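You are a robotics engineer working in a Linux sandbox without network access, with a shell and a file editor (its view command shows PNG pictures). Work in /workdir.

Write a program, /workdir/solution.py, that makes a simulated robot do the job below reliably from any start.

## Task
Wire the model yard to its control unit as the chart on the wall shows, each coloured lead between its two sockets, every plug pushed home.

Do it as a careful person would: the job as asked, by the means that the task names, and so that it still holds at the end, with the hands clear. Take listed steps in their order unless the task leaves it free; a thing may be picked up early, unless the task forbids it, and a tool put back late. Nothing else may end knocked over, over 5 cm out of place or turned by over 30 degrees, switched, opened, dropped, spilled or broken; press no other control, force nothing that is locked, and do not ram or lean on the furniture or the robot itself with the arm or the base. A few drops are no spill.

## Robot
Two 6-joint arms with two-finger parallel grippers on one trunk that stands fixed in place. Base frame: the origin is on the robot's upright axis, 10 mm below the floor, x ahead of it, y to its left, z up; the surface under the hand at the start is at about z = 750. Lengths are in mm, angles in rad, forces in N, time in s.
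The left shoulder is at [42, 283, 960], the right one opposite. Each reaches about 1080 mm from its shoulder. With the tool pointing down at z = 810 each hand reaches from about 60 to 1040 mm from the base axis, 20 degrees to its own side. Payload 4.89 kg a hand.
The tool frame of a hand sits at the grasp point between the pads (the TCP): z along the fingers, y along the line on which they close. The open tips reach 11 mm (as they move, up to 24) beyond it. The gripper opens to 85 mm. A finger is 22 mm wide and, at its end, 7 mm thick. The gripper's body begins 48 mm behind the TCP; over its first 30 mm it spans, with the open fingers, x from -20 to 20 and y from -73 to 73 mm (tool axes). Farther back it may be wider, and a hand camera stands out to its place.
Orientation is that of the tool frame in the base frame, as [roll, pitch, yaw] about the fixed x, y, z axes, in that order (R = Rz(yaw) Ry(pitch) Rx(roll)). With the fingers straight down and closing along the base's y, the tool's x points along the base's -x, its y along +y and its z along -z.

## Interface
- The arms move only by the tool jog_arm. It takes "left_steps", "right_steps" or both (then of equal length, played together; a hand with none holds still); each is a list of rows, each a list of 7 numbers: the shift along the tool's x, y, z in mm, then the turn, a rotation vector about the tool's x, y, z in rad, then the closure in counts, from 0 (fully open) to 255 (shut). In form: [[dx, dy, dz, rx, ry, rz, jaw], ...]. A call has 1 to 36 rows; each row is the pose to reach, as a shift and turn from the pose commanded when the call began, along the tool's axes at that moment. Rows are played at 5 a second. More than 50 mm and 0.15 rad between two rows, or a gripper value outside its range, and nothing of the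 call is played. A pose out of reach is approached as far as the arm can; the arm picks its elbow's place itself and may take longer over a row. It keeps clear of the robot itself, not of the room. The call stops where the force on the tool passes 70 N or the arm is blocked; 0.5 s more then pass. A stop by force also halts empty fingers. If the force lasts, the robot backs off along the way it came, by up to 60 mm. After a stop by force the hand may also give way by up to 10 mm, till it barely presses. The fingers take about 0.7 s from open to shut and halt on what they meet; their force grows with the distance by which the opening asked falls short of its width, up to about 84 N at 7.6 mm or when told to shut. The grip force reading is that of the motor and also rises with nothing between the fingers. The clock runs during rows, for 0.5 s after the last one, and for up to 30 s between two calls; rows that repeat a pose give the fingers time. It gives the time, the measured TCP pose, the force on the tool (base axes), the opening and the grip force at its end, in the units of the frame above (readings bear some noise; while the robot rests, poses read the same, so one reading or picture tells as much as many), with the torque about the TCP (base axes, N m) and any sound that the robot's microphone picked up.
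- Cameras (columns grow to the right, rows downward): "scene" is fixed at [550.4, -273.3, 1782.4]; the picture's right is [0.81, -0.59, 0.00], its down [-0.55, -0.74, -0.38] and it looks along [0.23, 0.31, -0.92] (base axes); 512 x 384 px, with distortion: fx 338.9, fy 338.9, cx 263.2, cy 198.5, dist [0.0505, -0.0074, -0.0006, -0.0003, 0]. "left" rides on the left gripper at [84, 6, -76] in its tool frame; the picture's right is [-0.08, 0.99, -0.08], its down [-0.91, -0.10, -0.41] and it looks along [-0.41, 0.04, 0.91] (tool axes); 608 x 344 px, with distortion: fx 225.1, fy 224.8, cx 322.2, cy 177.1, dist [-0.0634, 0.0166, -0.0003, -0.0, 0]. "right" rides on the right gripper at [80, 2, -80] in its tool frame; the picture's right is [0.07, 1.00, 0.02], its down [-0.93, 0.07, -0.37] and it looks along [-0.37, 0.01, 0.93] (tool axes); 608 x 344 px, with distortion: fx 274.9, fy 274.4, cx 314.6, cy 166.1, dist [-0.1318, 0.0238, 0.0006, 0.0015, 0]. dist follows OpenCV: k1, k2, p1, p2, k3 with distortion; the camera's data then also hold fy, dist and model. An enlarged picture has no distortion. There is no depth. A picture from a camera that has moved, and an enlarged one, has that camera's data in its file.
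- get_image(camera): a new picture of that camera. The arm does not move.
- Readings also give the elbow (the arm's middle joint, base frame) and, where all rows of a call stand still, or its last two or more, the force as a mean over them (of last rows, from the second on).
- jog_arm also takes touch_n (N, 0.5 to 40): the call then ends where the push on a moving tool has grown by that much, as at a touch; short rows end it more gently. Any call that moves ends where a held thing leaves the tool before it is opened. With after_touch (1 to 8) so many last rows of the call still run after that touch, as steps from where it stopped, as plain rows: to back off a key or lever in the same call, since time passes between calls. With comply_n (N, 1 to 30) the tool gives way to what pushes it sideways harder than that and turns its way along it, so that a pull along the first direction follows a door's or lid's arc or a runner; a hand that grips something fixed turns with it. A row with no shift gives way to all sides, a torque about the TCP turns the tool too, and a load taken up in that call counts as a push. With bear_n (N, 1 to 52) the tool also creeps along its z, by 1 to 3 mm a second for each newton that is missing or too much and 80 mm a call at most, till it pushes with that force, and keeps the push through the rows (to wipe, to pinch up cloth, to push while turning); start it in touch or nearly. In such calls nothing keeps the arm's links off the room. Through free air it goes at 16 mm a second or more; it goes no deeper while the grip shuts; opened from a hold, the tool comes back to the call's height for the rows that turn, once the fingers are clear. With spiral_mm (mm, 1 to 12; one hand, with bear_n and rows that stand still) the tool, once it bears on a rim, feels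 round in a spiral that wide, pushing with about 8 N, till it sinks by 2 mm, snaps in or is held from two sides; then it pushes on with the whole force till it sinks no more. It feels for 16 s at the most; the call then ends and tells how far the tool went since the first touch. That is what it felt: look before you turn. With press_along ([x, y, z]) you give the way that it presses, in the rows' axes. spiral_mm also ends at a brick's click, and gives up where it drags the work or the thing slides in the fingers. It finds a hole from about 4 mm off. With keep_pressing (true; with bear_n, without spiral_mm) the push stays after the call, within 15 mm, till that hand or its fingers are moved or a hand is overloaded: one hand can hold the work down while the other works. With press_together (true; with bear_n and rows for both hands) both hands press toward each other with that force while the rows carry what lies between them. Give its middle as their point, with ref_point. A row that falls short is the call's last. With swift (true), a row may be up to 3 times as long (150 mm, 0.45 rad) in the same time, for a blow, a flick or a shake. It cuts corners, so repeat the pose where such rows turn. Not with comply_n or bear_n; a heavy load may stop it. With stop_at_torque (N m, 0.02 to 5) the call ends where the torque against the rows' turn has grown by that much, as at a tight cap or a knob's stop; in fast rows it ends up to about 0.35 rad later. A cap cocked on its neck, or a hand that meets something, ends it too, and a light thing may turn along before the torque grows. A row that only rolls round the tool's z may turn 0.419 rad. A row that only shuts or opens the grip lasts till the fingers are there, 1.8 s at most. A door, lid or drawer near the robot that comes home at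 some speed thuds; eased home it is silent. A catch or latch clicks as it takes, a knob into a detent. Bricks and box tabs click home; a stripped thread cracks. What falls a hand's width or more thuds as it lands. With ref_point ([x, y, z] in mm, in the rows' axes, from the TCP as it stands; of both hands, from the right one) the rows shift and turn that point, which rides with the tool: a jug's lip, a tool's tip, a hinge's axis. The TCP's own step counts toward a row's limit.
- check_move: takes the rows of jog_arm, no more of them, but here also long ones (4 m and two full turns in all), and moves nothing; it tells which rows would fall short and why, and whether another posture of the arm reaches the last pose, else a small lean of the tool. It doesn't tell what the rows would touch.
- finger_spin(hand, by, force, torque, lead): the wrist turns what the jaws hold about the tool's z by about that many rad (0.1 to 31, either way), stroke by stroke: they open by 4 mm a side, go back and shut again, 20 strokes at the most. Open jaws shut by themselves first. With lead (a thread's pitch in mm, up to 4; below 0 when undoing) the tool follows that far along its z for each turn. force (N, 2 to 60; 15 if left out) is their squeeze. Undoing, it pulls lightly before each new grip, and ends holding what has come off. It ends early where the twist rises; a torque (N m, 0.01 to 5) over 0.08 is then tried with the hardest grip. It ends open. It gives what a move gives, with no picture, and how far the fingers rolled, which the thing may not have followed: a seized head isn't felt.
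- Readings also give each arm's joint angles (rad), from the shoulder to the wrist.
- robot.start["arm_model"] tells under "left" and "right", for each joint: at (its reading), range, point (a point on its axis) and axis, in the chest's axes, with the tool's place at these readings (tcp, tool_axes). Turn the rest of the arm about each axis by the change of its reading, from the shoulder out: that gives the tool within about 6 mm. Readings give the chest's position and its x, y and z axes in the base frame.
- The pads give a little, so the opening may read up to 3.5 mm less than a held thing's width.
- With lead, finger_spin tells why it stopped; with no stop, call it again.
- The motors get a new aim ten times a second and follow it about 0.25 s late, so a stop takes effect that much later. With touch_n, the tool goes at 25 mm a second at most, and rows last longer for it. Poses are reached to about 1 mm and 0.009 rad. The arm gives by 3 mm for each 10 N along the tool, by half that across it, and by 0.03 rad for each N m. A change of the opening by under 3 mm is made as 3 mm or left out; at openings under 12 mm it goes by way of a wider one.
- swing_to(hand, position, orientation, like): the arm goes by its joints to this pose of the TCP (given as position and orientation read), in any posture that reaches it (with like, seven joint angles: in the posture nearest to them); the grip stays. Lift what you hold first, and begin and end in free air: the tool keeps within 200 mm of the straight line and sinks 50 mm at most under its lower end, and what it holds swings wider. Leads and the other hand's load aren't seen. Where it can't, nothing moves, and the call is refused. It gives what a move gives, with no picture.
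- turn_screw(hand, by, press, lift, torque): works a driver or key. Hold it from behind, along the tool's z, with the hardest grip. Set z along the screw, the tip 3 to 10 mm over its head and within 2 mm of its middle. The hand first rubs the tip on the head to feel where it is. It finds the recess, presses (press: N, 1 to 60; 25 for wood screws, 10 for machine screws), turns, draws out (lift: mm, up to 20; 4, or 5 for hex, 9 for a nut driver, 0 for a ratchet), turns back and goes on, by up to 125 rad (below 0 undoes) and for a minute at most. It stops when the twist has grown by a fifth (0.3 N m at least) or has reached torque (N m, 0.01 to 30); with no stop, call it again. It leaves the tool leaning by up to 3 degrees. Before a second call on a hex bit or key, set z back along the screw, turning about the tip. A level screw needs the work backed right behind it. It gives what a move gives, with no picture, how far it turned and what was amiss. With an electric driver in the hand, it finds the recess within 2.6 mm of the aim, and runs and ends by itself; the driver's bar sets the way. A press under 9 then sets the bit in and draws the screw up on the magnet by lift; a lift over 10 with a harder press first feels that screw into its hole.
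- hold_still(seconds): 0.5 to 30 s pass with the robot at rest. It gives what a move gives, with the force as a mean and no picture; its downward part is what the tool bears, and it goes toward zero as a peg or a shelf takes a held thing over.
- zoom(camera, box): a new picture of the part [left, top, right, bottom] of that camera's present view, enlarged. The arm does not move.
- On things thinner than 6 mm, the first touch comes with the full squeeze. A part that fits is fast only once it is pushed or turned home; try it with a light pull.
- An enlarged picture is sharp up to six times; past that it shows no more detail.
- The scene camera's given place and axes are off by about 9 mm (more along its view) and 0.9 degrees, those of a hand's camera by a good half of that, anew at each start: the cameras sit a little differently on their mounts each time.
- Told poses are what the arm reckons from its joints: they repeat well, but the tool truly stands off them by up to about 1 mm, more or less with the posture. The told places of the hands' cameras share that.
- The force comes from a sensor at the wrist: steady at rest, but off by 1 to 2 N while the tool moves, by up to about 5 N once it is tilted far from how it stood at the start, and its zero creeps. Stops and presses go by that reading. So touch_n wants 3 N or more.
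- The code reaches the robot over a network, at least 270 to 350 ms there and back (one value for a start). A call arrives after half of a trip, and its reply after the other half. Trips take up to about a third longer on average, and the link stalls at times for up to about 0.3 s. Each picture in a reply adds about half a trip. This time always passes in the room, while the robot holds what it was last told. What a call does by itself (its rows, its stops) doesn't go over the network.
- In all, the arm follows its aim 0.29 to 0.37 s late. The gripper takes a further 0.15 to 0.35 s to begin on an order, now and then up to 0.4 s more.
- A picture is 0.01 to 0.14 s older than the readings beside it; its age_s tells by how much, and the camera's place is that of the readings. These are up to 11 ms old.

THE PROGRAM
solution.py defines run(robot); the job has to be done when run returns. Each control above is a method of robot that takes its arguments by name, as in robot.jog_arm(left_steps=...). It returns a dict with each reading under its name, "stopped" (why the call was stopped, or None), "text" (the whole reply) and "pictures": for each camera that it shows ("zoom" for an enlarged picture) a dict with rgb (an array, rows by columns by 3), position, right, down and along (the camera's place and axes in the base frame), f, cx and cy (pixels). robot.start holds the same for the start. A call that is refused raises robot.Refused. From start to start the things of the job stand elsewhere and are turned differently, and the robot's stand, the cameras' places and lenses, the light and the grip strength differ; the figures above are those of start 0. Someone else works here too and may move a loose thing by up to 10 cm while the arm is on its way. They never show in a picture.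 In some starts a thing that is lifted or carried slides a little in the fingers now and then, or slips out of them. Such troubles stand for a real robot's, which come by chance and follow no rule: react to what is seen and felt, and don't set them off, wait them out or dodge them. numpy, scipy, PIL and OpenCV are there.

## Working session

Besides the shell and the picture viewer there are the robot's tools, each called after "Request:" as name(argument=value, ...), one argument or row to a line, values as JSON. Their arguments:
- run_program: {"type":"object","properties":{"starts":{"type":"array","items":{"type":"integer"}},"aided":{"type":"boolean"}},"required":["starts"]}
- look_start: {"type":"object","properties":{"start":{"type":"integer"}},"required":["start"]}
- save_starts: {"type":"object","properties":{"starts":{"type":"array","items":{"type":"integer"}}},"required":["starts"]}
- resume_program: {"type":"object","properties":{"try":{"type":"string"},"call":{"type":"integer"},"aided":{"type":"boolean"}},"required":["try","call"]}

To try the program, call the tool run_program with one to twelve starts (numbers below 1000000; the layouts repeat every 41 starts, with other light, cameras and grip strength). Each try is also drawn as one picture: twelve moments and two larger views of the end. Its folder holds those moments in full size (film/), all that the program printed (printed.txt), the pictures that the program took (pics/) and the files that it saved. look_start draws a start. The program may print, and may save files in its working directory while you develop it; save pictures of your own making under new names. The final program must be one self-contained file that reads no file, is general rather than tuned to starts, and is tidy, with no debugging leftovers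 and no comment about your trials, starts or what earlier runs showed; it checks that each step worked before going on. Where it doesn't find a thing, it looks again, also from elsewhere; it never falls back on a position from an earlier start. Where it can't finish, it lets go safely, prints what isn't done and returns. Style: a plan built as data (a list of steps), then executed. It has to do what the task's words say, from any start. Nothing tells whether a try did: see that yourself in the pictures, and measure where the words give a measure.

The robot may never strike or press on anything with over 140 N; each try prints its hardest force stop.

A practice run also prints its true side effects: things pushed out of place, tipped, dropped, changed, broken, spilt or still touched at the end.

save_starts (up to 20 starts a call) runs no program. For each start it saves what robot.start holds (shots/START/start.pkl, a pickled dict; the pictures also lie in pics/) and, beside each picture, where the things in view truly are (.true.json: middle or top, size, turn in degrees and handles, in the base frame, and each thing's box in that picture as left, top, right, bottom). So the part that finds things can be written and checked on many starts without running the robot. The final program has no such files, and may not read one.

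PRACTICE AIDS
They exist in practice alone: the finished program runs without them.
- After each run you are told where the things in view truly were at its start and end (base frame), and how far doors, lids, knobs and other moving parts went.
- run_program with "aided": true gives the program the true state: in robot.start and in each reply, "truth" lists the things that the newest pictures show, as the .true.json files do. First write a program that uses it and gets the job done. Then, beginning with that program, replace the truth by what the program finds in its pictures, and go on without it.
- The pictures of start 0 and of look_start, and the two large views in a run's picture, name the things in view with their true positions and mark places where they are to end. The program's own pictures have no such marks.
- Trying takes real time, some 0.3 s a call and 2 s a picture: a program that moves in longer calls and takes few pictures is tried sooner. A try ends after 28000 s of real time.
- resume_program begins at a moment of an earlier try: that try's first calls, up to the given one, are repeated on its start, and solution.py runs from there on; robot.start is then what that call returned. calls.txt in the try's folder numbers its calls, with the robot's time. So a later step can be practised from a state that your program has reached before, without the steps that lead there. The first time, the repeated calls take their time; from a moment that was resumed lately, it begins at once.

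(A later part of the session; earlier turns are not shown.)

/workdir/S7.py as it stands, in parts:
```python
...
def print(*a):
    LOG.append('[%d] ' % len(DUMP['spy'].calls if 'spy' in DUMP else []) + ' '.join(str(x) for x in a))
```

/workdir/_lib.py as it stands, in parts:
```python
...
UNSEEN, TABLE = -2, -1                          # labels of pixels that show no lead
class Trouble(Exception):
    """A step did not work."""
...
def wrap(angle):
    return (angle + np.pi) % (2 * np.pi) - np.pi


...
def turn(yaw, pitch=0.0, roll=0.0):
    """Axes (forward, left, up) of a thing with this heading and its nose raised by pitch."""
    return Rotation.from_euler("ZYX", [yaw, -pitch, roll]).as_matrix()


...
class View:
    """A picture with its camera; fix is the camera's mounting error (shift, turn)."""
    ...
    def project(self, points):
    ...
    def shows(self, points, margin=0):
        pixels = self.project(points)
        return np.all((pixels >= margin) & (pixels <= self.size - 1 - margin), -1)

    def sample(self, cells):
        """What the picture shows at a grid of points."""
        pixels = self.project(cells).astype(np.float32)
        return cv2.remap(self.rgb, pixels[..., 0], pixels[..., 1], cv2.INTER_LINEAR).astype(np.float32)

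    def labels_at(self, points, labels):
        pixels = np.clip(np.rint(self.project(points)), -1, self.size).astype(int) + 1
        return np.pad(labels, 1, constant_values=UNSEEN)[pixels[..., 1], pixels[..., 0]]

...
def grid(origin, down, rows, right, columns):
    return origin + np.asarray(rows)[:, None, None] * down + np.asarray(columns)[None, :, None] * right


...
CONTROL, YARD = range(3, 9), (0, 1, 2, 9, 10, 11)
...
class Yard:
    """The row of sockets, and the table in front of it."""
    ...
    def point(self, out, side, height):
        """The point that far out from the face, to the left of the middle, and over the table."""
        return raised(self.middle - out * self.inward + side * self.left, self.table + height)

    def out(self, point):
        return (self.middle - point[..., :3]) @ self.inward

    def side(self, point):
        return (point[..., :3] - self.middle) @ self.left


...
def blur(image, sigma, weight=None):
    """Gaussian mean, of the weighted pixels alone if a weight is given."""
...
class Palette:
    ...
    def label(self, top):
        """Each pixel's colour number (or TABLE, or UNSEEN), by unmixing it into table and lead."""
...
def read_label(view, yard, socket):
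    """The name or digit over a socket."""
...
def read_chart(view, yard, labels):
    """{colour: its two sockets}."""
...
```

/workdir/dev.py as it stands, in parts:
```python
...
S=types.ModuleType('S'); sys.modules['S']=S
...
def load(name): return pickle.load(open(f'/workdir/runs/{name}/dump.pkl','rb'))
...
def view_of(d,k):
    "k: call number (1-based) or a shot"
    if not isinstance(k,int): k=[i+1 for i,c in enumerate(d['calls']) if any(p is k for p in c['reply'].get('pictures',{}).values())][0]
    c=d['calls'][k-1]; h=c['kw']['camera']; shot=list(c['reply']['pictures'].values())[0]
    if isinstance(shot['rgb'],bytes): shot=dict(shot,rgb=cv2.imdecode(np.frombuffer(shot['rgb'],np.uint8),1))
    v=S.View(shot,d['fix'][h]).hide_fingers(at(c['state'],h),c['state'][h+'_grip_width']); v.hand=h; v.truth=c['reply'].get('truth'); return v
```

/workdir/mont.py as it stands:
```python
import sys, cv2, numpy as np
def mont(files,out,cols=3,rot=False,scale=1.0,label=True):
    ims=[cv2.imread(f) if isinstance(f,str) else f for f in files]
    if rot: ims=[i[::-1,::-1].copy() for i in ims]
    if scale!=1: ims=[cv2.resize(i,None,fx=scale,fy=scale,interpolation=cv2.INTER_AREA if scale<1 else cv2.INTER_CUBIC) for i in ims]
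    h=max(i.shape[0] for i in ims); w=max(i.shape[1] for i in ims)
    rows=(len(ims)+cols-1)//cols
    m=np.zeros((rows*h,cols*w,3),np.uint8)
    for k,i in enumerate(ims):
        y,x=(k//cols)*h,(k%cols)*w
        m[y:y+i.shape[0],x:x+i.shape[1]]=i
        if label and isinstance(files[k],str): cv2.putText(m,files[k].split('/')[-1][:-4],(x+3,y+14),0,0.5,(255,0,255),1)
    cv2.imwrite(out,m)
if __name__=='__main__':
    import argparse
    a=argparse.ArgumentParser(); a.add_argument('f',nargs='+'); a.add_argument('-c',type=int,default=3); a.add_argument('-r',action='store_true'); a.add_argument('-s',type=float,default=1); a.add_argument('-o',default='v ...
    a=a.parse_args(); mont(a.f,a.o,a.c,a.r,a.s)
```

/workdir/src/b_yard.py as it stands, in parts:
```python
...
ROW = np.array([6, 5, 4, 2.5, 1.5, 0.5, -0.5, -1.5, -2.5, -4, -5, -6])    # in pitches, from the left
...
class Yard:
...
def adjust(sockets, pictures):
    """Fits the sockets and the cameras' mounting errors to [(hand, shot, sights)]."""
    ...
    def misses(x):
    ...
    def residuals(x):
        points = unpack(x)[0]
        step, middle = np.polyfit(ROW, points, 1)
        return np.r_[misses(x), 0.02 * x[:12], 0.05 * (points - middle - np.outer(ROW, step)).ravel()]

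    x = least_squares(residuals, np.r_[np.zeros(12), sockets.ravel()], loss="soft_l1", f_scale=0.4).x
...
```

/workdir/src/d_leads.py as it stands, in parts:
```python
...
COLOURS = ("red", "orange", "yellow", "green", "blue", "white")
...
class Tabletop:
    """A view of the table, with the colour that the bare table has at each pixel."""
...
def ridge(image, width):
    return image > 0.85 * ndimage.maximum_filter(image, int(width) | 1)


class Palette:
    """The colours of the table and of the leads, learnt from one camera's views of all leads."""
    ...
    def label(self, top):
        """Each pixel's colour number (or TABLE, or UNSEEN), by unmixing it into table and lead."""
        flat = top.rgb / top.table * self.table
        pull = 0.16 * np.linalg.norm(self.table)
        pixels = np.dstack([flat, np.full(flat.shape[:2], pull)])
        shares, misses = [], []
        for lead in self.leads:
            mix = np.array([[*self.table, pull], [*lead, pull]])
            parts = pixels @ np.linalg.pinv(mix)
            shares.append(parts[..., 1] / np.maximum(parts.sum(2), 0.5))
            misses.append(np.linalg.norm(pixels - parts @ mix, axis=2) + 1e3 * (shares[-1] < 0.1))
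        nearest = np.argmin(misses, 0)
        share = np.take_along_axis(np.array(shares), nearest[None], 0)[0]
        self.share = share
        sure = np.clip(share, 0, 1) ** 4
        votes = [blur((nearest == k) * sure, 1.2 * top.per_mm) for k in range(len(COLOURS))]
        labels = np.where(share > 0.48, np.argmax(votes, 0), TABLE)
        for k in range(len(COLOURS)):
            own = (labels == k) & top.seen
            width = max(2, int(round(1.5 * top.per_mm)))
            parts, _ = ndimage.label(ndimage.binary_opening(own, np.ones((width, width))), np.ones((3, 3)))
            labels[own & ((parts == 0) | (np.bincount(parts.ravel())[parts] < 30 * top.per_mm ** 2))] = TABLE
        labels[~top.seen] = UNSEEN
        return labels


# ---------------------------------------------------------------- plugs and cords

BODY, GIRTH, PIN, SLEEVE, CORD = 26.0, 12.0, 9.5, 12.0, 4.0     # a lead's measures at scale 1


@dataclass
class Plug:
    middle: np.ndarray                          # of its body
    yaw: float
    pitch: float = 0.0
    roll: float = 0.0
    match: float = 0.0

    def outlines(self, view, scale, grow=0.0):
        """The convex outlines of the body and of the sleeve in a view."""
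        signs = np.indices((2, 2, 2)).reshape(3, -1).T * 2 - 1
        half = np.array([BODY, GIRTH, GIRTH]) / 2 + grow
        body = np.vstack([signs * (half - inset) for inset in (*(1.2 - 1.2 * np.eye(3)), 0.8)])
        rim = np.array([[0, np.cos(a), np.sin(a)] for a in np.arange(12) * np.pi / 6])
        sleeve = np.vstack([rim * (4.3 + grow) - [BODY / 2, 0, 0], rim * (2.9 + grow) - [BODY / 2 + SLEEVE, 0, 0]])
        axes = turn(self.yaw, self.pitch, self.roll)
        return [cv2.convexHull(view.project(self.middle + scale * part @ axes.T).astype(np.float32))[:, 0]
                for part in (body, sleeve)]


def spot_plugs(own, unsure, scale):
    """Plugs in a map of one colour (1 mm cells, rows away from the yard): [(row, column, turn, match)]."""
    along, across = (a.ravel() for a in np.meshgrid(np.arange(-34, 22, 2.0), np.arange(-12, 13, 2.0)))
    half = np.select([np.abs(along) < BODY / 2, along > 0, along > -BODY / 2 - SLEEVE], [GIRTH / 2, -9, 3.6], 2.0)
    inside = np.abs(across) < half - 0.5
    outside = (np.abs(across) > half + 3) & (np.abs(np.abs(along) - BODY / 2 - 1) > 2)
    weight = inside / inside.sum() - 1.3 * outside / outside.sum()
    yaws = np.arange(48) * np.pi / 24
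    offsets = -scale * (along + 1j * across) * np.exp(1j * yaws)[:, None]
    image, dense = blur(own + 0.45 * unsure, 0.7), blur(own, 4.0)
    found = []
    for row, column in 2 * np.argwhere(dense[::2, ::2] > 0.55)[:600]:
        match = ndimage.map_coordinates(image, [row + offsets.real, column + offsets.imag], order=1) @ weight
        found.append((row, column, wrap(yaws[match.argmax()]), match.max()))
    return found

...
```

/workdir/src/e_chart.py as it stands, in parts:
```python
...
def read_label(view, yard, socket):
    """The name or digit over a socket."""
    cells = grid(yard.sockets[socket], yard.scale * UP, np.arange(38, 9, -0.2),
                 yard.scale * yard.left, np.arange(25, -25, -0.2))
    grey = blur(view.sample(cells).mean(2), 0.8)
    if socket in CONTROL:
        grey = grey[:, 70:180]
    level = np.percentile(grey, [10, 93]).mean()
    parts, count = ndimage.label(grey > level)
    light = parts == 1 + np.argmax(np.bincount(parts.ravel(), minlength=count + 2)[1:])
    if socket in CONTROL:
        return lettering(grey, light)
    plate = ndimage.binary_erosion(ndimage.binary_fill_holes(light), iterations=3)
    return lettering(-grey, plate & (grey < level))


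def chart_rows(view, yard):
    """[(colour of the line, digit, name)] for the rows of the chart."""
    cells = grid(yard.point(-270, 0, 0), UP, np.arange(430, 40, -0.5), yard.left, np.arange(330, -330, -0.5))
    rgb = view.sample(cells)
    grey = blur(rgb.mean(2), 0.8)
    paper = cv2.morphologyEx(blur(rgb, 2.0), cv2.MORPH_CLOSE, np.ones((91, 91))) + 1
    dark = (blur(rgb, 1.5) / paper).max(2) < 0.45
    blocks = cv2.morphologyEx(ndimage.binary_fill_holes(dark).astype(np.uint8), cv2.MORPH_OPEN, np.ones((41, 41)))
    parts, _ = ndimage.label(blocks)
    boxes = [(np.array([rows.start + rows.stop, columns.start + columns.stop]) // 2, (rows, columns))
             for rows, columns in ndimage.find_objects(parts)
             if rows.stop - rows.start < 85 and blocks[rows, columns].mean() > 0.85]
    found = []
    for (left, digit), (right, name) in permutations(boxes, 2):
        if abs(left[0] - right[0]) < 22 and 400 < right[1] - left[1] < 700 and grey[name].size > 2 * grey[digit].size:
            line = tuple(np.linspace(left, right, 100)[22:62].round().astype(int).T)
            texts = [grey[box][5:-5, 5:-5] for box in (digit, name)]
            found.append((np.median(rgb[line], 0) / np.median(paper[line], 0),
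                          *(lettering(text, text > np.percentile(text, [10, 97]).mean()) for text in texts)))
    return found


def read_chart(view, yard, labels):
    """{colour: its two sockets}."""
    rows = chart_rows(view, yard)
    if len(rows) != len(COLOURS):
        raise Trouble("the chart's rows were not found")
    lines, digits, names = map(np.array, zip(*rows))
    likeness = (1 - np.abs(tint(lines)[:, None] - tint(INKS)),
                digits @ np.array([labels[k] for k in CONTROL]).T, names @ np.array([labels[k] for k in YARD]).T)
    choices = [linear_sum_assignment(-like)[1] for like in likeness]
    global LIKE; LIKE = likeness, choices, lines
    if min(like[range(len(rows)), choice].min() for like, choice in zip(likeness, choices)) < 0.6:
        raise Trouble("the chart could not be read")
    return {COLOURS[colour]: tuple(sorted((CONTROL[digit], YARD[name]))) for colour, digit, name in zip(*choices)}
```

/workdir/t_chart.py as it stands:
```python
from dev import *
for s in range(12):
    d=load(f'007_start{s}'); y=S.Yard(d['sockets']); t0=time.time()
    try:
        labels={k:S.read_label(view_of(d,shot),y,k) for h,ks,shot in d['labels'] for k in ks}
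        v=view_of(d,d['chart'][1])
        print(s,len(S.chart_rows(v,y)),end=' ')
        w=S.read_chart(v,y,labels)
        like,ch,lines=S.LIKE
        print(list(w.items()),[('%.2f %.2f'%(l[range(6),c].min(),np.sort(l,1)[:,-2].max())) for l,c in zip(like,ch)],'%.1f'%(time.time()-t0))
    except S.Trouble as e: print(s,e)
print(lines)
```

View /workdir/start0/pics/000_scene.png

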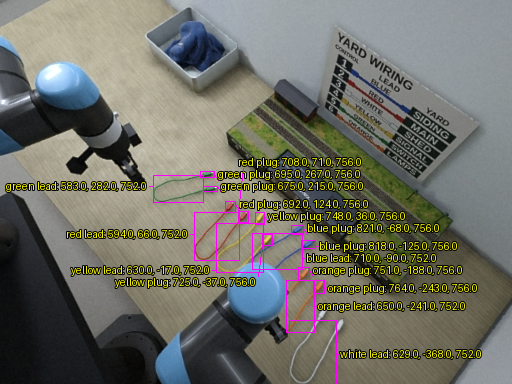

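```bash
cd /workdir && cat > t_v.py <<'E'
from dev import *
ims=[]; L=[]
for s in (0,1,2,10):
    d=load(f'007_start{s}'); yard=S.Yard(d['sockets']); v=view_of(d,d['chart'][1])
    cells = S.grid(yard.point(-270, 0, 0), S.UP, np.arange(430, 40, -1.5), yard.left, np.arange(330, -330, -1.5))
    ims.append(v.sample(cells).astype(np.uint8)[...,::-1])
    row=[]
    for h,ks,shot in d['labels']:
        for k in ks:
            cells = S.grid(yard.sockets[k], yard.scale * S.UP, np.arange(38, 9, -0.5), yard.scale * yard.left, np.arange(25, -25, -0.5))
            row.append(np.pad(view_of(d,shot).sample(cells).astype(np.uint8)[...,::-1],((2,2),(2,2),(0,0)),constant_values=255))
    L.append(np.hstack(row))
    if s==0:
        labels={k:S.read_label(view_of(d,shot),yard,k) for h,ks,shot in d['labels'] for k in ks}
        try: S.read_chart(v,yard,labels)
        except Exception: print(S.LIKE)
a=np.hstack(ims[:3]); b=np.vstack(L)
cv2.imwrite('view/m.png',np.vstack([a,np.pad(b,((0,0),(0,a.shape[1]-b.shape[1]),(0,0)))]))
E
python t_v.py
```

```text
((array([[0.35, 0.43, 0.5 , 0.5 , 0.44, 1.  ],
       [0.34, 0.43, 0.5 , 0.5 , 0.44, 0.99],
       [0.36, 0.44, 0.51, 0.49, 0.42, 0.99],
       [0.34, 0.43, 0.49, 0.5 , 0.44, 1.  ],
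       [0.34, 0.43, 0.49, 0.49, 0.44, 1.  ],
       [0.35, 0.44, 0.5 , 0.49, 0.43, 0.99]]), array([[ 0.96,  0.35,  0.14, -0.07,  0.01, -0.15],
       [ 0.4 ,  0.96,  0.61, -0.02,  0.06,  0.05],
       [ 0.17,  0.58,  0.96,  0.17,  0.51,  0.44],
       [-0.09, -0.1 ,  0.08,  0.98, -0.02,  0.24],
       [ 0.03,  0.06,  0.49,  0.05,  0.96,  0.7 ],
       [-0.15,  0.06,  0.47,  0.26,  0.78,  0.96]], dtype=float32), array([[-0.15,  0.95,  0.09, -0.01,  0.17,  0.13],
       [ 0.97, -0.12,  0.09,  0.07, -0.  ,  0.14],
       [ 0.07,  0.09,  0.95,  0.11, -0.06,  0.1 ],
       [-0.03,  0.2 , -0.12, -0.04,  0.93, -0.  ],
       [ 0.13,  0.06,  0.15,  0.92, -0.06,  0.12],
       [ 0.15,  0.17,  0.13,  0.14,  0.03,  0.95]], dtype=float32)), [array([5, 2, 1, 3, 4, 0]), array([0, 1, 2, 3, 4, 5]), array([1, 0, 2, 4, 3, 5])], array([[0.94, 0.94, 0.94],
       [0.96, 0.97, 0.96],
       [0.95, 0.94, 0.92],
       [0.77, 0.78, 0.78],
       [0.89, 0.89, 0.9 ],
       [0.83, 0.83, 0.82]], dtype=float32))
```

View /workdir/view/m.png

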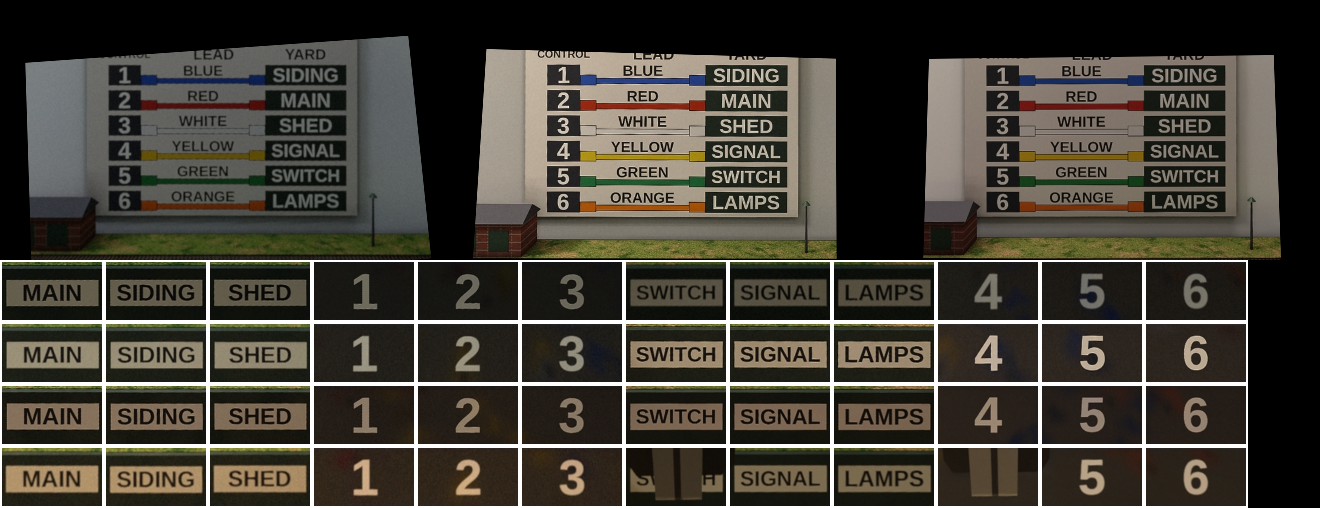

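```bash
cd /workdir && python - <<'E'
s=open('src/e_chart.py').read()
s=s.replace('''    blocks = cv2.morphologyEx(ndimage.binary_fill_holes(dark).astype(np.uint8), cv2.MORPH_OPEN, np.ones((41, 41)))
''','''    gaps, _ = ndimage.label(~dark)
    dark |= np.bincount(gaps.ravel())[gaps] < 9000
    blocks = cv2.morphologyEx(dark.astype(np.uint8), cv2.MORPH_OPEN, np.ones((41, 41)))
''')
s=s.replace("np.linspace(left, right, 100)[22:62]","(np.linspace(left, right, 100)[22:62] + [12, 0])")
s=s.replace("np.median(paper[line], 0)","np.median(paper[line], 0)")
s=s.replace('''    grey = blur(view.sample(cells).mean(2), 0.8)
    if socket in CONTROL:
        grey''','''    if view.labels_at(cells, view.hidden.astype(int)).any():
        raise Trouble("a label was out of sight")
    grey = blur(view.sample(cells).mean(2), 0.8)
    if socket in CONTROL:
        grey''')
open('src/e_chart.py','w').write(s)
E
python t_chart.py
```

```text
0 6 [('blue', (1, 3)), ('red', (0, 4)), ('white', (2, 5)), ('yellow', (6, 10)), ('green', (7, 9)), ('orange', (8, 11))] ['0.86 0.77', '0.96 0.78', '0.92 0.20'] 0.7
1 6 [('blue', (1, 3)), ('red', (0, 4)), ('white', (2, 5)), ('yellow', (6, 10)), ('green', (7, 9)), ('orange', (8, 11))] ['0.83 0.83', '0.98 0.73', '0.96 0.26'] 0.5
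2 6 [('blue', (1, 3)), ('red', (0, 4)), ('white', (2, 5)), ('yellow', (6, 10)), ('green', (7, 9)), ('orange', (8, 11))] ['0.90 0.77', '0.97 0.69', '0.98 0.23'] 0.5
3 6 [('blue', (1, 3)), ('red', (0, 4)), ('white', (2, 5)), ('yellow', (6, 10)), ('green', (7, 9)), ('orange', (8, 11))] ['0.87 0.78', '0.97 0.75', '0.95 0.21'] 0.5
4 6 [('blue', (1, 3)), ('red', (0, 4)), ('white', (2, 5)), ('yellow', (6, 10)), ('green', (7, 9)), ('orange', (8, 11))] ['0.93 0.79', '0.97 0.73', '0.95 0.26'] 0.6
5 a label was out of sight
6 a label was out of sight
7 a label was out of sight
8 6 [('blue', (1, 3)), ('red', (0, 4)), ('white', (2, 5)), ('yellow', (6, 10)), ('green', (7, 9)), ('orange', (8, 11))] ['0.91 0.77', '0.93 0.74', '0.96 0.23'] 0.6
9 a label was out of sight
10 a label was out of sight
11 a label was out of sight
[[0.16 0.3  0.75]
 [0.76 0.16 0.11]
 [1.   1.01 1.04]
 [0.97 0.81 0.18]
 [0.15 0.44 0.2 ]
 [0.93 0.44 0.14]]
```

```bash
cd /workdir && cat > t_v.py <<'E'
from dev import *
ims=[]
for s in range(12):
    d=load(f'007_start{s}'); yard=S.Yard(d['sockets'])
    cells = S.grid(yard.point(0, 0, 0), -yard.inward, np.arange(-100, 800, 3.5), yard.left, np.arange(760, -760, -3.5))
    v=view_of(d,d['wall']['right']); a=v.sample(cells)
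    v2=S.View(d['start']['pictures']['scene']); b=v2.sample(cells)
    m=v.shows(cells)&(yard.side(cells)<-350)&(yard.out(cells)<250); b[m]=a[m]
    b=b.astype(np.uint8)[...,::-1].copy()
    for sd in (-600,-500): b[:, int((760-sd)/3.5)][::4]=(0,0,255)
    for o in (500,600): b[int((o+100)/3.5)][::4]=(0,0,255)
    ims.append(b); z=np.zeros(3)
    print(s,'scale %.3f robot out %.0f side %.0f yaw %.0f'%(yard.scale,yard.out(z),yard.side(z),np.degrees(yard.yaw)))
mont(ims,'view/m.png',4)
E
python t_v.py
```

```text
0 scale 0.999 robot out 857 side 148 yaw 8
1 scale 0.955 robot out 756 side 6 yaw -1
2 scale 0.974 robot out 883 side 0 yaw -13
3 scale 0.994 robot out 814 side -10 yaw -2
4 scale 0.952 robot out 911 side -14 yaw -15
5 scale 0.939 robot out 808 side 100 yaw 5
6 scale 0.956 robot out 847 side 12 yaw -2
7 scale 0.975 robot out 790 side -3 yaw -3
8 scale 0.946 robot out 834 side 101 yaw 4
9 scale 0.942 robot out 877 side 10 yaw -12
10 scale 0.927 robot out 865 side 16 yaw -11
11 scale 0.993 robot out 837 side 4 yaw -11
```

View /workdir/view/m.png

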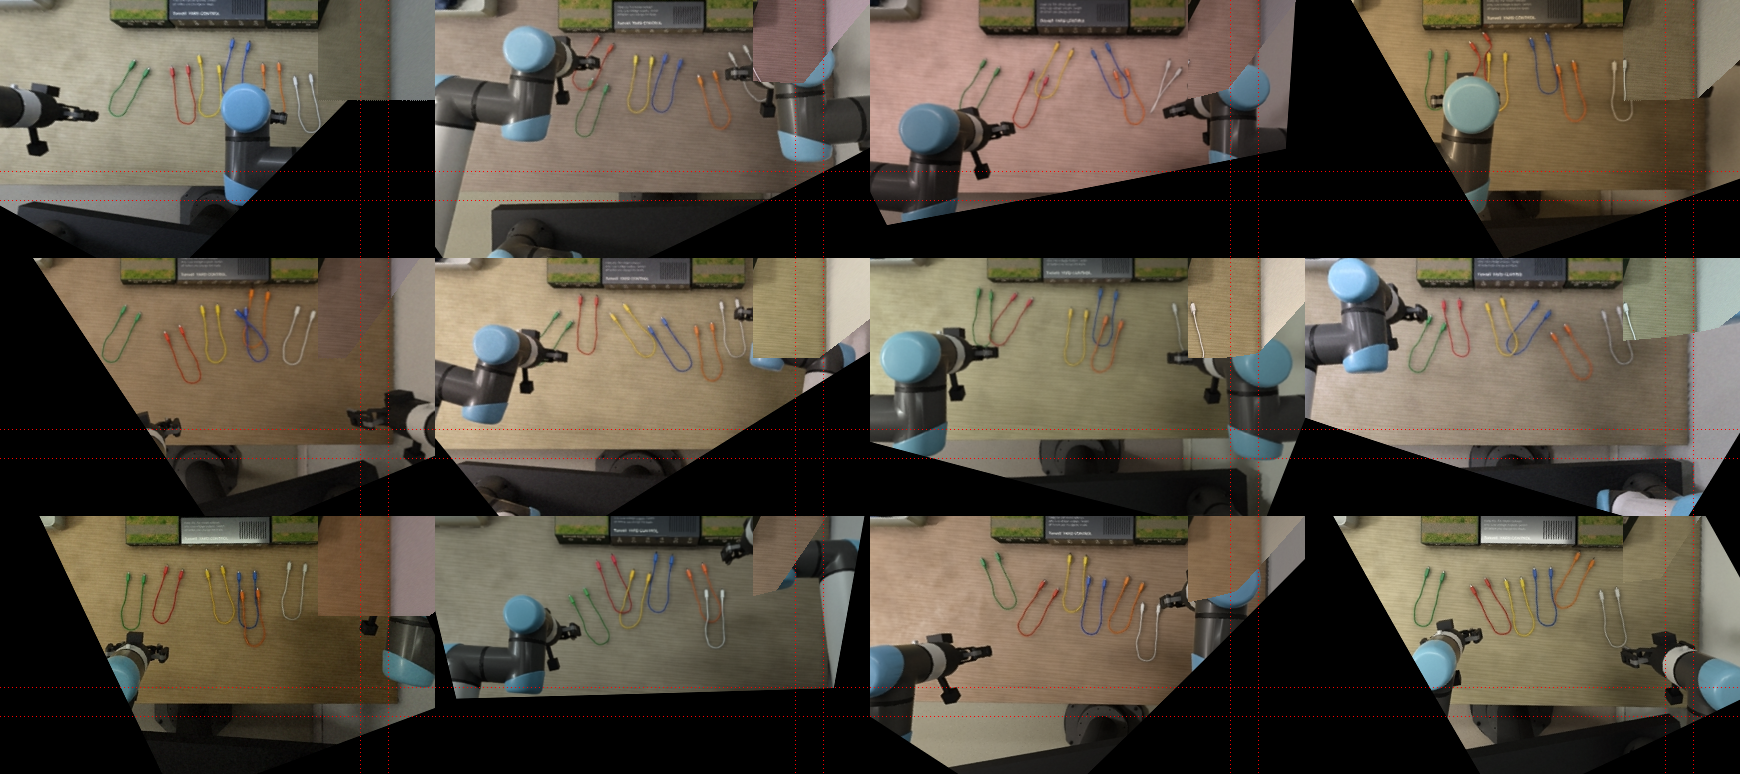

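```bash
cd /workdir && python - <<'E'
s=open('src/d_leads.py').read()
a=s.index('# ---------------------------------------------------------------- plugs and cords')
new='''# ---------------------------------------------------------------- plugs and cords

BODY, GIRTH, PIN, SLEEVE, CORD = 26.0, 12.0, 9.5, 12.0, 4.0     # a lead's measures at scale 1


@dataclass
class Spot:
    """A place on a lead, and the way the lead runs there (on a plug: toward the pin)."""
    middle: np.ndarray
    yaw: float
    match: float = 0.0

    def local(self, points):
        return ((points - self.middle) @ turn(self.yaw))[..., :2]


def spot_plugs(own, unsure, scale):
    """Plugs in a map of one colour (1 mm cells, rows away from the yard): [(row, column, turn, match)]."""
    along, across = (a.ravel() for a in np.meshgrid(np.arange(-33, 24, 1.5), np.arange(-12, 13, 1.5)))
    half = np.select([np.abs(along) < BODY / 2, along > 0, along > -BODY / 2 - SLEEVE], [GIRTH / 2, -9, 3.6], 2.0)
    inside = (np.abs(across) < half - 0.5) * np.where(np.abs(across) > 2, 1, 0.4)
    outside = (np.abs(across) > half + 2) * (np.abs(np.abs(along) - BODY / 2 - 0.5) > 2) / (4 + np.abs(across))
    weight = inside / inside.sum() - 1.3 * outside / outside.sum()
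    inner, outer = (cv2.distanceTransform(m.astype(np.uint8), cv2.DIST_L2, 5) for m in (own, ~own))
    swell = np.clip(np.median(inner[own & ridge(inner, 5)]) - 2.3, -0.5, 1.5)
    image = np.maximum(np.clip(0.5 + (blur(inner - outer, 0.8) - swell) / 3, 0, 1), 0.4 * unsure)

    def match(row, column, yaw):
        offsets = -scale * (along + 1j * across) * np.exp(1j * yaw)
        return ndimage.map_coordinates(image, [row + offsets.real, column + offsets.imag], order=1) @ weight

    yaws, rough, found = np.arange(40) * np.pi / 20, [], []
    for row, column in 2 * np.argwhere(inner[::2, ::2] - swell > 3.8)[:900]:
        matches = match(row, column, yaws[:, None])
        rough.append((matches.max(), row, column, yaws[matches.argmax()]))
    for first, *start in sorted(rough, reverse=True):
        if first > 0.45 and len(found) < 6 and all(np.hypot(start[0] - f[0], start[1] - f[1]) > 9 for f in found):
            best = minimize(lambda x: -match(*x), start, method="Nelder-Mead", options={
                "initial_simplex": start + np.vstack([np.zeros(3), np.diag([1, 1, 0.08])]), "xatol": 0.02})
            found.append((*best.x, -best.fun))
    return found


class Layout:
    """Where the leads lie on the table: all their points and their loose plugs, by colour."""

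    def __init__(self, yard, labelled, seated):
        cells = grid(yard.point(0, 560, 5), -yard.inward, np.arange(550), -yard.left, np.arange(1120))
        masks, found = np.zeros((len(COLOURS), *cells.shape[:2]), bool), [[] for _ in COLOURS]
        block = np.array([[-out, a, b] for out in (0, BODY + 5) for a in (-8, 8) for b in (-8, 8)]) @ turn(yard.yaw).T
        for view, labels in labelled:
            labels = labels.astype(np.int16)
            for socket in seated:
                outline = cv2.convexHull(view.project(yard.sockets[socket] + block).astype(np.int32))
                cv2.fillConvexPoly(labels, outline, UNSEEN)
            flat = view.labels_at(cells, labels)
            for k in range(len(COLOURS)):
                own = flat == k
                masks[k] |= own
                if own.any():
                    found[k] += spot_plugs(own, ~own & (flat != TABLE), yard.scale)
        self.points = {colour: cells[::2, ::2][mask[::2, ::2]] for colour, mask in zip(COLOURS, masks)}
        self.plugs = {colour: [] for colour in COLOURS}
        for plugs, spots in zip(self.plugs.values(), found):
            for row, column, yaw, match in sorted(spots, key=lambda spot: -spot[3]):
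                middle = yard.point(row, 560 - column, yard.scale * GIRTH / 2)
                apart = all(np.any(np.abs(plug.local(middle)) > [26, 9]) for plug in plugs)
                if match > MATCH and apart and len(plugs) < NPLUG:
                    plugs.append(Spot(middle, yard.yaw + wrap(yaw), match))
MATCH, NPLUG = 0.3, 4
'''
open('src/d_leads.py','w').write(s[:a]+new)
E
cat > t_lay.py <<'E'
from dev import *
ims=[]; E=[]
for s in (0,1,2,3,4,5,6,8,9):
    d=load(f'007_start{s}'); y=S.Yard(d['sockets']); t0=time.time()
    tops=[S.Tabletop(view_of(d,shot),y) for h,shot in d['tiles']]
    pal={h:S.Palette([t for t in tops if t.view.hand==h]+[S.Tabletop(view_of(d,d['wall'][h]),y)]) for h in S.HANDS}
    lab=[(t.view,pal[t.view.hand].label(t)) for t in tops]; t1=time.time()
    L=S.Layout(y,lab,[])
    print(s,'%.1f %.1f'%(t1-t0,time.time()-t1), ' | '.join(' '.join('%.2f'%p.match for p in L.plugs[c]) for c in S.COLOURS))
    for t in d['start']['truth']:
        if 'plug' in t['name']:
            ps=L.plugs[t['name'].split()[0]]
            if not ps: continue
            p=min(ps,key=lambda p:np.linalg.norm(p.middle-t['centre']))
            e=p.local(np.array(t['centre'])); a=np.degrees(S.wrap(p.yaw-np.radians(t['yaw']+90)))
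            if np.linalg.norm(e)>4.5 or abs(a)>8: print('    ',t['name'],e,a)
            else: E.append([*e,a])
print(np.mean(E,0),np.std(E,0))
E
python t_lay.py
```

```text
0 1.5 1.0 0.95 0.94 | 0.94 0.94 | 0.96 0.95 | 0.97 0.96 | 0.97 0.96 | 0.82 0.77
1 1.4 0.9 0.95 0.82 | 0.97 0.95 | 0.97 0.96 | 0.96 0.65 | 0.96 0.96 | 0.94 0.92
2 1.3 0.8 0.95 0.92 | 0.91 0.87 | 0.97 0.95 | 0.97 0.96 | 0.98 0.97 | 0.96 0.94
3 1.5 0.9 0.96 0.85 | 0.97 0.86 | 0.97 0.92 | 0.96 0.95 | 0.96 0.88 | 0.95 0.93
4 1.3 0.8 0.73 0.70 | 0.97 0.86 | 0.97 0.97 | 0.97 0.96 | 0.83 0.75 | 0.97 0.97
     blue plug [-3.87 -0.27] -177.65423587701483
     blue plug [-1.23 -0.74] -178.9648998092387
5 1.4 0.9 0.98 0.67 | 0.95 0.91 | 0.97 0.96 | 0.97 0.96 | 0.98 0.90 | 0.95 0.95
     red plug [ 6.55 -0.01] -0.2122603264493765
6 1.3 1.0 0.97 0.96 | 0.92 0.89 | 0.97 0.97 | 0.98 0.91 | 0.97 0.96 | 0.94 0.94
8 1.3 0.9 0.98 0.97 | 0.87 0.83 | 0.96 0.96 | 0.95 0.95 | 0.96 0.96 | 0.97 0.96
9 1.3 1.0 0.97 0.96 | 0.98 0.94 | 0.97 0.89 | 0.98 0.97 | 0.97 0.96 | 0.92 0.90
[-1.49  0.07  0.47] [0.87 0.68 1.32]
```

```bash
cd /workdir && python - <<'E'
s=open('src/d_leads.py').read()
s=s.replace("inside = (np.abs(across) < half - 0.5) * np.where(np.abs(across) > 2, 1, 0.4)","inside = (np.abs(across) < half - 0.4) * np.where((np.abs(across) > 2) != (along < -BODY / 2 - 4), 1, 0.3)")
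s=s.replace("match > MATCH and apart and len(plugs) < NPLUG","match > 0.55 and apart and len(plugs) < 2").replace("MATCH, NPLUG = 0.3, 4\n","")
s=s.replace("        self.share = share\n","")
open('src/d_leads.py','w').write(s)
s=open('src/e_chart.py').read()
s=s.replace("    global LIKE; LIKE = likeness, choices, lines\n","")
open('src/e_chart.py','w').write(s)
s=open('src/b_yard.py').read()
s=s.replace('''        step, middle = np.polyfit(ROW, points, 1)
        return np.r_[misses(x), 0.02 * x[:12], 0.05 * (points - middle - np.outer(ROW, step)).ravel()]
''','''        bends = [np.diff(points[panel], 2, axis=0).ravel() for panel in (slice(3), slice(3, 9), slice(9, 12))]
        return np.concatenate([misses(x), 0.02 * x[:12], 0.1 * np.diff(points[:, 2]), *bends])
''')
open('src/b_yard.py','w').write(s)
E
python t_lay.py | tail -12; cat > t_cal.py <<'E'
from dev import *
for s in range(12):
    d=load(f'007_start{s}'); p,fix,m=S.adjust(*d['cal']); y=S.Yard(p)
    print(s,'%.2f'%m,y.out(p).round(1),(p[:,2]-y.middle[2]).round(1), np.abs(p-d['sockets']).max().round(2))
E
python t_cal.py; cat runs/006_start0/log.txt | cut -c1-170 | head -40
```

```text
1 1.3 0.9 0.94 0.82 | 0.95 0.95 | 0.98 0.97 | 0.96 0.65 | 0.96 0.96 | 0.94 0.91
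2 1.3 0.8 0.95 0.92 | 0.91 0.87 | 0.96 0.95 | 0.96 0.96 | 0.97 0.97 | 0.96 0.94
3 1.2 1.0 0.96 0.85 | 0.96 0.87 | 0.97 0.93 | 0.95 0.95 | 0.95 0.87 | 0.94 0.93
4 1.3 0.8 0.68 0.64 | 0.98 0.86 | 0.97 0.96 | 0.96 0.96 | 0.82 0.76 | 0.97 0.97
     blue plug [-4.1 -0.5] -175.78566517521136
     blue plug [-1.43 -0.74] -179.19055170002534
5 1.2 0.7 0.97 0.70 | 0.95 0.90 | 0.97 0.96 | 0.96 0.96 | 0.98 0.89 | 0.96 0.95
     red plug [6.48 0.  ] -0.16439872538363684
6 1.3 1.0 0.97 0.95 | 0.93 0.90 | 0.97 0.97 | 0.97 0.90 | 0.96 0.94 | 0.95 0.94
8 1.3 0.8 0.98 0.98 | 0.88 0.84 | 0.96 0.96 | 0.95 0.94 | 0.96 0.96 | 0.97 0.96
9 1.4 1.0 0.97 0.95 | 0.96 0.94 | 0.97 0.88 | 0.98 0.98 | 0.95 0.95 | 0.92 0.90
[-1.48  0.06  0.35] [0.92 0.67 1.16]
0 0.93 [-0.  -0.1 -0.2 -0.   0.1  0.2  0.2  0.1 -0.1 -0.1 -0.1 -0. ] [-0.  -0.1 -0.2 -0.2 -0.1  0.   0.1  0.1  0.1  0.   0.1  0.2] 0.07
1 0.12 [-2.  -1.9 -1.9  2.   2.   1.9  1.9  1.9  2.  -2.  -2.  -1.9] [ 0.2  0.3  0.3  0.1  0.1  0.  -0.  -0.1 -0.1 -0.2 -0.3 -0.3] 0.06
2 0.11 [-1.1 -1.1 -1.1  1.1  1.1  1.1  1.1  1.1  1.1 -1.2 -1.1 -1. ] [-0.  -0.  -0.  -0.1 -0.   0.   0.   0.   0.  -0.1 -0.   0.1] 0.08
3 0.21 [-0.2 -0.1 -0.2 -0.   0.2  0.3  0.3  0.2 -0.  -0.3 -0.2 -0.1] [ 0.2  0.1  0.  -0.   0.   0.1  0.1  0.  -0.2 -0.3 -0.1 -0. ] 0.28
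4 3.91 [-1.6 -1.8 -1.9  1.8  1.8  1.7  1.6  1.5  1.4 -0.5 -1.5 -2.5] [-0.4 -0.4 -0.4 -0.6 -0.5 -0.5 -0.5 -0.4 -0.3  2.3  1.4  0.4] 0.95
5 0.13 [-2.7 -2.8 -2.9  2.7  2.8  2.9  2.9  2.8  2.6 -2.7 -2.8 -2.8] [-0.  -0.1 -0.1  0.   0.1  0.1  0.2  0.1 -0.  -0.1 -0.1 -0.1] 0.17
6 0.13 [-2.  -2.  -2.   1.9  2.   2.   2.   2.1  2.1 -2.  -2.  -2. ] [ 0.4  0.3  0.2 -0.  -0.1 -0.1 -0.2 -0.1  0.  -0.2 -0.2 -0.2] 0.13
7 0.14 [-0.9 -1.  -1.1  1.   1.   1.1  1.1  1.   1.  -1.2 -1.  -0.9] [-0.  -0.1 -0.1 -0.2 -0.2 -0.1 -0.1 -0.  -0.   0.1  0.3  0.5] 0.13
8 0.12 [-2.3 -2.4 -2.5  2.2  2.4  2.5  2.5  2.5  2.5 -2.5 -2.5 -2.4] [ 0.5  0.3  0.2  0.   0.1  0.1  0.1  0.1 -0.  -0.4 -0.5 -0.5] 0.07
9 0.09 [-2.6 -2.5 -2.5  2.4  2.5  2.6  2.6  2.6  2.5 -2.5 -2.5 -2.5] [ 0.6  0.5  0.4  0.1  0.  -0.  -0.1 -0.2 -0.3 -0.2 -0.3 -0.5] 0.12
10 2.80 [-3.  -3.  -3.2  2.9  3.1  3.2  3.2  3.1  2.9 -3.2 -3.1 -2.9] [ 0.3  0.1 -0.1 -0.3 -0.2 -0.1 -0.  -0.1 -0.1 -0.   0.1  0.3] 0.33
11 1.53 [-0.  -0.1 -0.3 -0.2  0.   0.2  0.3  0.4  0.4 -0.3 -0.2 -0.3] [ 0.2  0.1  0.  -0.3 -0.1  0.1  0.1  0.2  0.2 -0.2 -0.2 -0.1] 0.18
[4] == [0, 0, 0, 0] out 28.4 side -124.8 z 813.9 F [-0.171 -0.48   0.2  ] w 12.1 False None
[5]    in out 15.3 side -124.9 z 814.5 F [-1.175 -0.434  0.2  ] w 12.1 True snap
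[6]    out out 27.4 side -124.9 z 814.3 F [ 0.183 -0.128 -0.7  ] w 12.1 False pop
[8] == [1, 0, 0, 0] out 28.9 side -123.8 z 813.9 F [ 0.056 -0.311 -0.3  ] w 12.1 False None
[9]    in out 14.9 side -124.8 z 814.6 F [-3.258 -1.545  2.8  ] w 12.1 True snap
[10]    out out 28.0 side -122.9 z 813.3 F [ 0.125 -0.524  0.   ] w 12.1 False pop
[12] == [-1.7, 0, 0, 0] out 27.8 side -126.8 z 814.2 F [ 0.253 -0.34   0.2  ] w 12.1 False None
[13]    in out 15.0 side -125.0 z 814.6 F [-1.175 -0.434  0.2  ] w 12.1 True snap
[14]    out out 28.2 side -127.2 z 814.4 F [0.425 0.14  0.   ] w 12.1 False pop
[16] == [2.5, 0, 0, 0] out 28.8 side -122.2 z 814.3 F [-0.468 -0.437  0.5  ] w 12.1 False None
[17]    in out 24.7 side -121.9 z 814.0 F [-2.025 -0.714  0.5  ] w 12.1 True None
[18]    out out 27.6 side -122.7 z 814.3 F [ 0.48  -0.171  0.1  ] w 12.1 False None
[20] == [0, 1.5, 0, 0] out 28.4 side -124.9 z 815.8 F [ 0.154 -0.326 -0.2  ] w 12.1 False None
[21]    in out 15.1 side -125.0 z 814.3 F [-1.911 -0.63  -0.2  ] w 12.1 True snap
[22]    out out 27.7 side -124.8 z 817.3 F [0.113 0.084 0.2  ] w 12.1 False pop
[24] == [0, -1.5, 0, 0] out 28.3 side -124.3 z 812.7 F [ 0.21  -0.637  0.1  ] w 12.1 False None
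[25]    in out 20.6 side -125.1 z 814.2 F [ 5.119 -0.244  1.6  ] w 12.1 True None
[26]    out out 30.3 side -124.7 z 811.1 F [ 0.224 -0.538  0.4  ] w 12.1 False None
[28] == [0, 2.5, 0, 0] out 28.7 side -124.7 z 816.4 F [ 0.07  -0.212  0.3  ] w 12.1 False None
[29]    in out 15.1 side -125.2 z 814.5 F [-1.699 -0.56  -2.   ] w 12.1 True snap
[30]    out out 27.4 side -124.0 z 819.7 F [-0.058 -0.396  0.1  ] w 12.1 False pop
[32] == [0, -2.5, 0, 0] out 28.8 side -124.9 z 811.1 F [ 0.027 -0.509  0.   ] w 12.1 False None
[33]    in out 24.1 side -124.8 z 812.4 F [-0.538 -0.224 -0.2  ] w 12.1 True None
[34]    out out 28.0 side -124.9 z 811.8 F [ 0.422 -0.567 -0.1  ] w 12.1 False None
[36] == [3.5, 0, 0, 0] out 28.8 side -121.4 z 814.9 F [ 0.125 -0.524  0.3  ] w 12.1 False None
[37]    in out 24.5 side -121.2 z 814.2 F [-0.541 -0.932  0.4  ] w 12.1 True None
[38]    out out 27.6 side -121.1 z 814.3 F [ 0.14  -0.425  0.2  ] w 12.1 False None
[40] == [0, 0, 0, 0.1] out 28.7 side -126.4 z 814.9 F [ 0.   0.  -0.1] w 12.1 False None
[41]    in out 18.5 side -127.4 z 814.5 F [-1.557 -0.278  1.9  ] w 12.1 True None
[42]    out out 28.3 side -126.5 z 813.8 F [ 0.48  -0.171  0.1  ] w 12.1 False None
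[44] == [0, 0, 0.08, 0] out 29.5 side -124.8 z 812.0 F [ 0.056 -0.311  0.3  ] w 12.1 False None
[45]    in out 24.2 side -124.6 z 811.9 F [ 0.437 -0.468  0.6  ] w 12.1 True None
[46]    out out 30.0 side -124.1 z 811.8 F [ 0.239 -0.439  0.   ] w 12.1 False None
[48] == [0, 0, -0.16, 0] out 25.2 side -124.8 z 818.0 F [ 0.183 -0.128 -0.6  ] w 12.1 False None
[49]    in out 17.0 side -124.9 z 817.6 F [-1.812 -0.644  0.9  ] w 12.1 True None
[50]    out out 24.2 side -124.1 z 818.5 F [ 0.34   0.253 -0.5  ] w 12.1 False None
```

```bash
cd /workdir && cat > t_cal.py <<'E'
from dev import *
for s in (0,4,10,11):
    d=load(f'007_start{s}'); p,fix,m=S.adjust(*d['cal']); y=S.Yard(p)
    print(s, np.abs(p-d['cal'][0]).max(0))
    for i,(h,shot,sights) in enumerate(d['cal'][1]):
        v=S.View(shot,fix[h]); e=[(int(k),round(float(np.linalg.norm(v.project(p[k])-px)),1)) for k,px in sights]
        if max(x for _,x in e)>2 or s==4: print('  ',i,h,e)
c=[c for c in d['calls'] if c['name']=='jog_arm'][-2]; print(c['reply'].keys(), c['reply']['pictures'].keys(), c['reply']['stopped'])
E
python t_cal.py; grep -v "^\[.*\] \(left\|right\)" runs/007_start4/log.txt | cut -c1-200; df -h /workdir | tail -1; du -sh runs
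```

```text
0 [ 7.07  1.7  10.15]
   9 right [(9, 0.8), (10, 0.6), (11, 0.5), (8, 1.3), (8, 33.3)]
4 [30.25 13.68 14.86]
   0 left [(0, 0.1), (1, 0.1), (2, 0.4), (3, 0.8)]
   1 left [(2, 0.2), (1, 0.2), (0, 0.2), (3, 0.2), (4, 0.2)]
   2 left [(0, 0.2), (1, 0.4), (2, 0.4), (3, 0.3)]
   3 left [(1, 0.2), (2, 0.1), (3, 0.5), (4, 0.3)]
   4 left [(3, 0.2), (4, 0.4), (5, 0.4), (6, 0.4), (7, 0.6)]
   5 left [(7, 0.6), (6, 0.4), (5, 0.4), (4, 0.4), (3, 0.5), (8, 0.4)]
   6 left [(1, 0.1), (2, 0.2), (3, 0.2), (4, 0.1), (5, 0.1), (6, 0.1), (7, 0.2)]
   7 right [(11, 0.4), (10, 1.4), (9, 2.1), (8, 0.6)]
   8 right [(8, 0.4), (9, 2.0), (10, 0.9), (11, 0.7), (7, 0.3), (6, 0.4)]
   9 right [(10, 1.5), (9, 1.6), (8, 0.9)]
   10 right [(10, 50.3), (9, 55.9), (8, 0.3), (7, 0.1), (6, 0.3)]
   11 right [(8, 0.8), (7, 0.7), (6, 0.8), (5, 0.5), (4, 0.5)]
   12 right [(7, 0.1), (8, 0.3), (6, 0.1), (5, 0.2), (4, 0.2), (3, 0.3)]
   13 right [(10, 1.5), (9, 2.1), (8, 0.3), (7, 0.1), (6, 0.0), (5, 0.1), (4, 0.2)]
10 [17.55  9.27 11.65]
   3 left [(2, 0.5), (4, 0.7), (5, 0.7), (1, 61.0), (1, 0.6), (3, 0.6)]
11 [11.31  4.27 12.95]
   7 right [(8, 2.1), (9, 0.8), (10, 0.7), (11, 0.2), (8, 57.1)]
dict_keys(['stopped', 'text', 'time', 'left_position', 'left_orientation', 'left_ft_force', 'left_moment', 'left_grip_width', 'left_finger_force', 'left_joint angles', 'left_elbow', 'right_position', 'right_orientation', 'right_ft_force', 'right_moment', 'right_grip_width', 'right_finger_force', 'right_joint angles', 'right_elbow', "right joints allow a turn about the tool's z of", 'chest position', 'chest axes', 'stopped in row 12 (right hand)', 'truth', 'pictures']) dict_keys([]) stopped in row 12 (right hand): the force on the tool changed by as much as was asked; the commanded pose now lies on the row's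 line, as far along as the tool got
[41] cal [4, 5, 4, 4, 5, 6, 7, 4, 6, 3, 5, 5, 6, 7] 3.849036027103755 {'left': array([ 2.616,  2.855, 15.107,  0.005, -0.004, -0.004]), 'right': array([-2.454,  0.259, -6.898, -0.002, -0.005,  0.01 ])
[45] tile None [array([-4.972,  4.106, -0.492,  0.006,  0.006,  0.004]), array([-0.156,  0.351,  0.534, -0.001,  0.003, -0.   ])] [np.False_, np.True_]
[48] tile None [array([-5.114,  4.238, -1.165,  0.006,  0.007, -0.   ]), array([ 0.13 , -0.283, -0.364,  0.001,  0.001,  0.002])] [np.True_, np.True_]
[52] touch left 760.6 [ 0.6 -0.4  1.3] True
[55] touch right 761.1 [-0.6 -0.9  0.4] True
/dev/vda        252G  2.0G   80G   3% /
613M	runs
```

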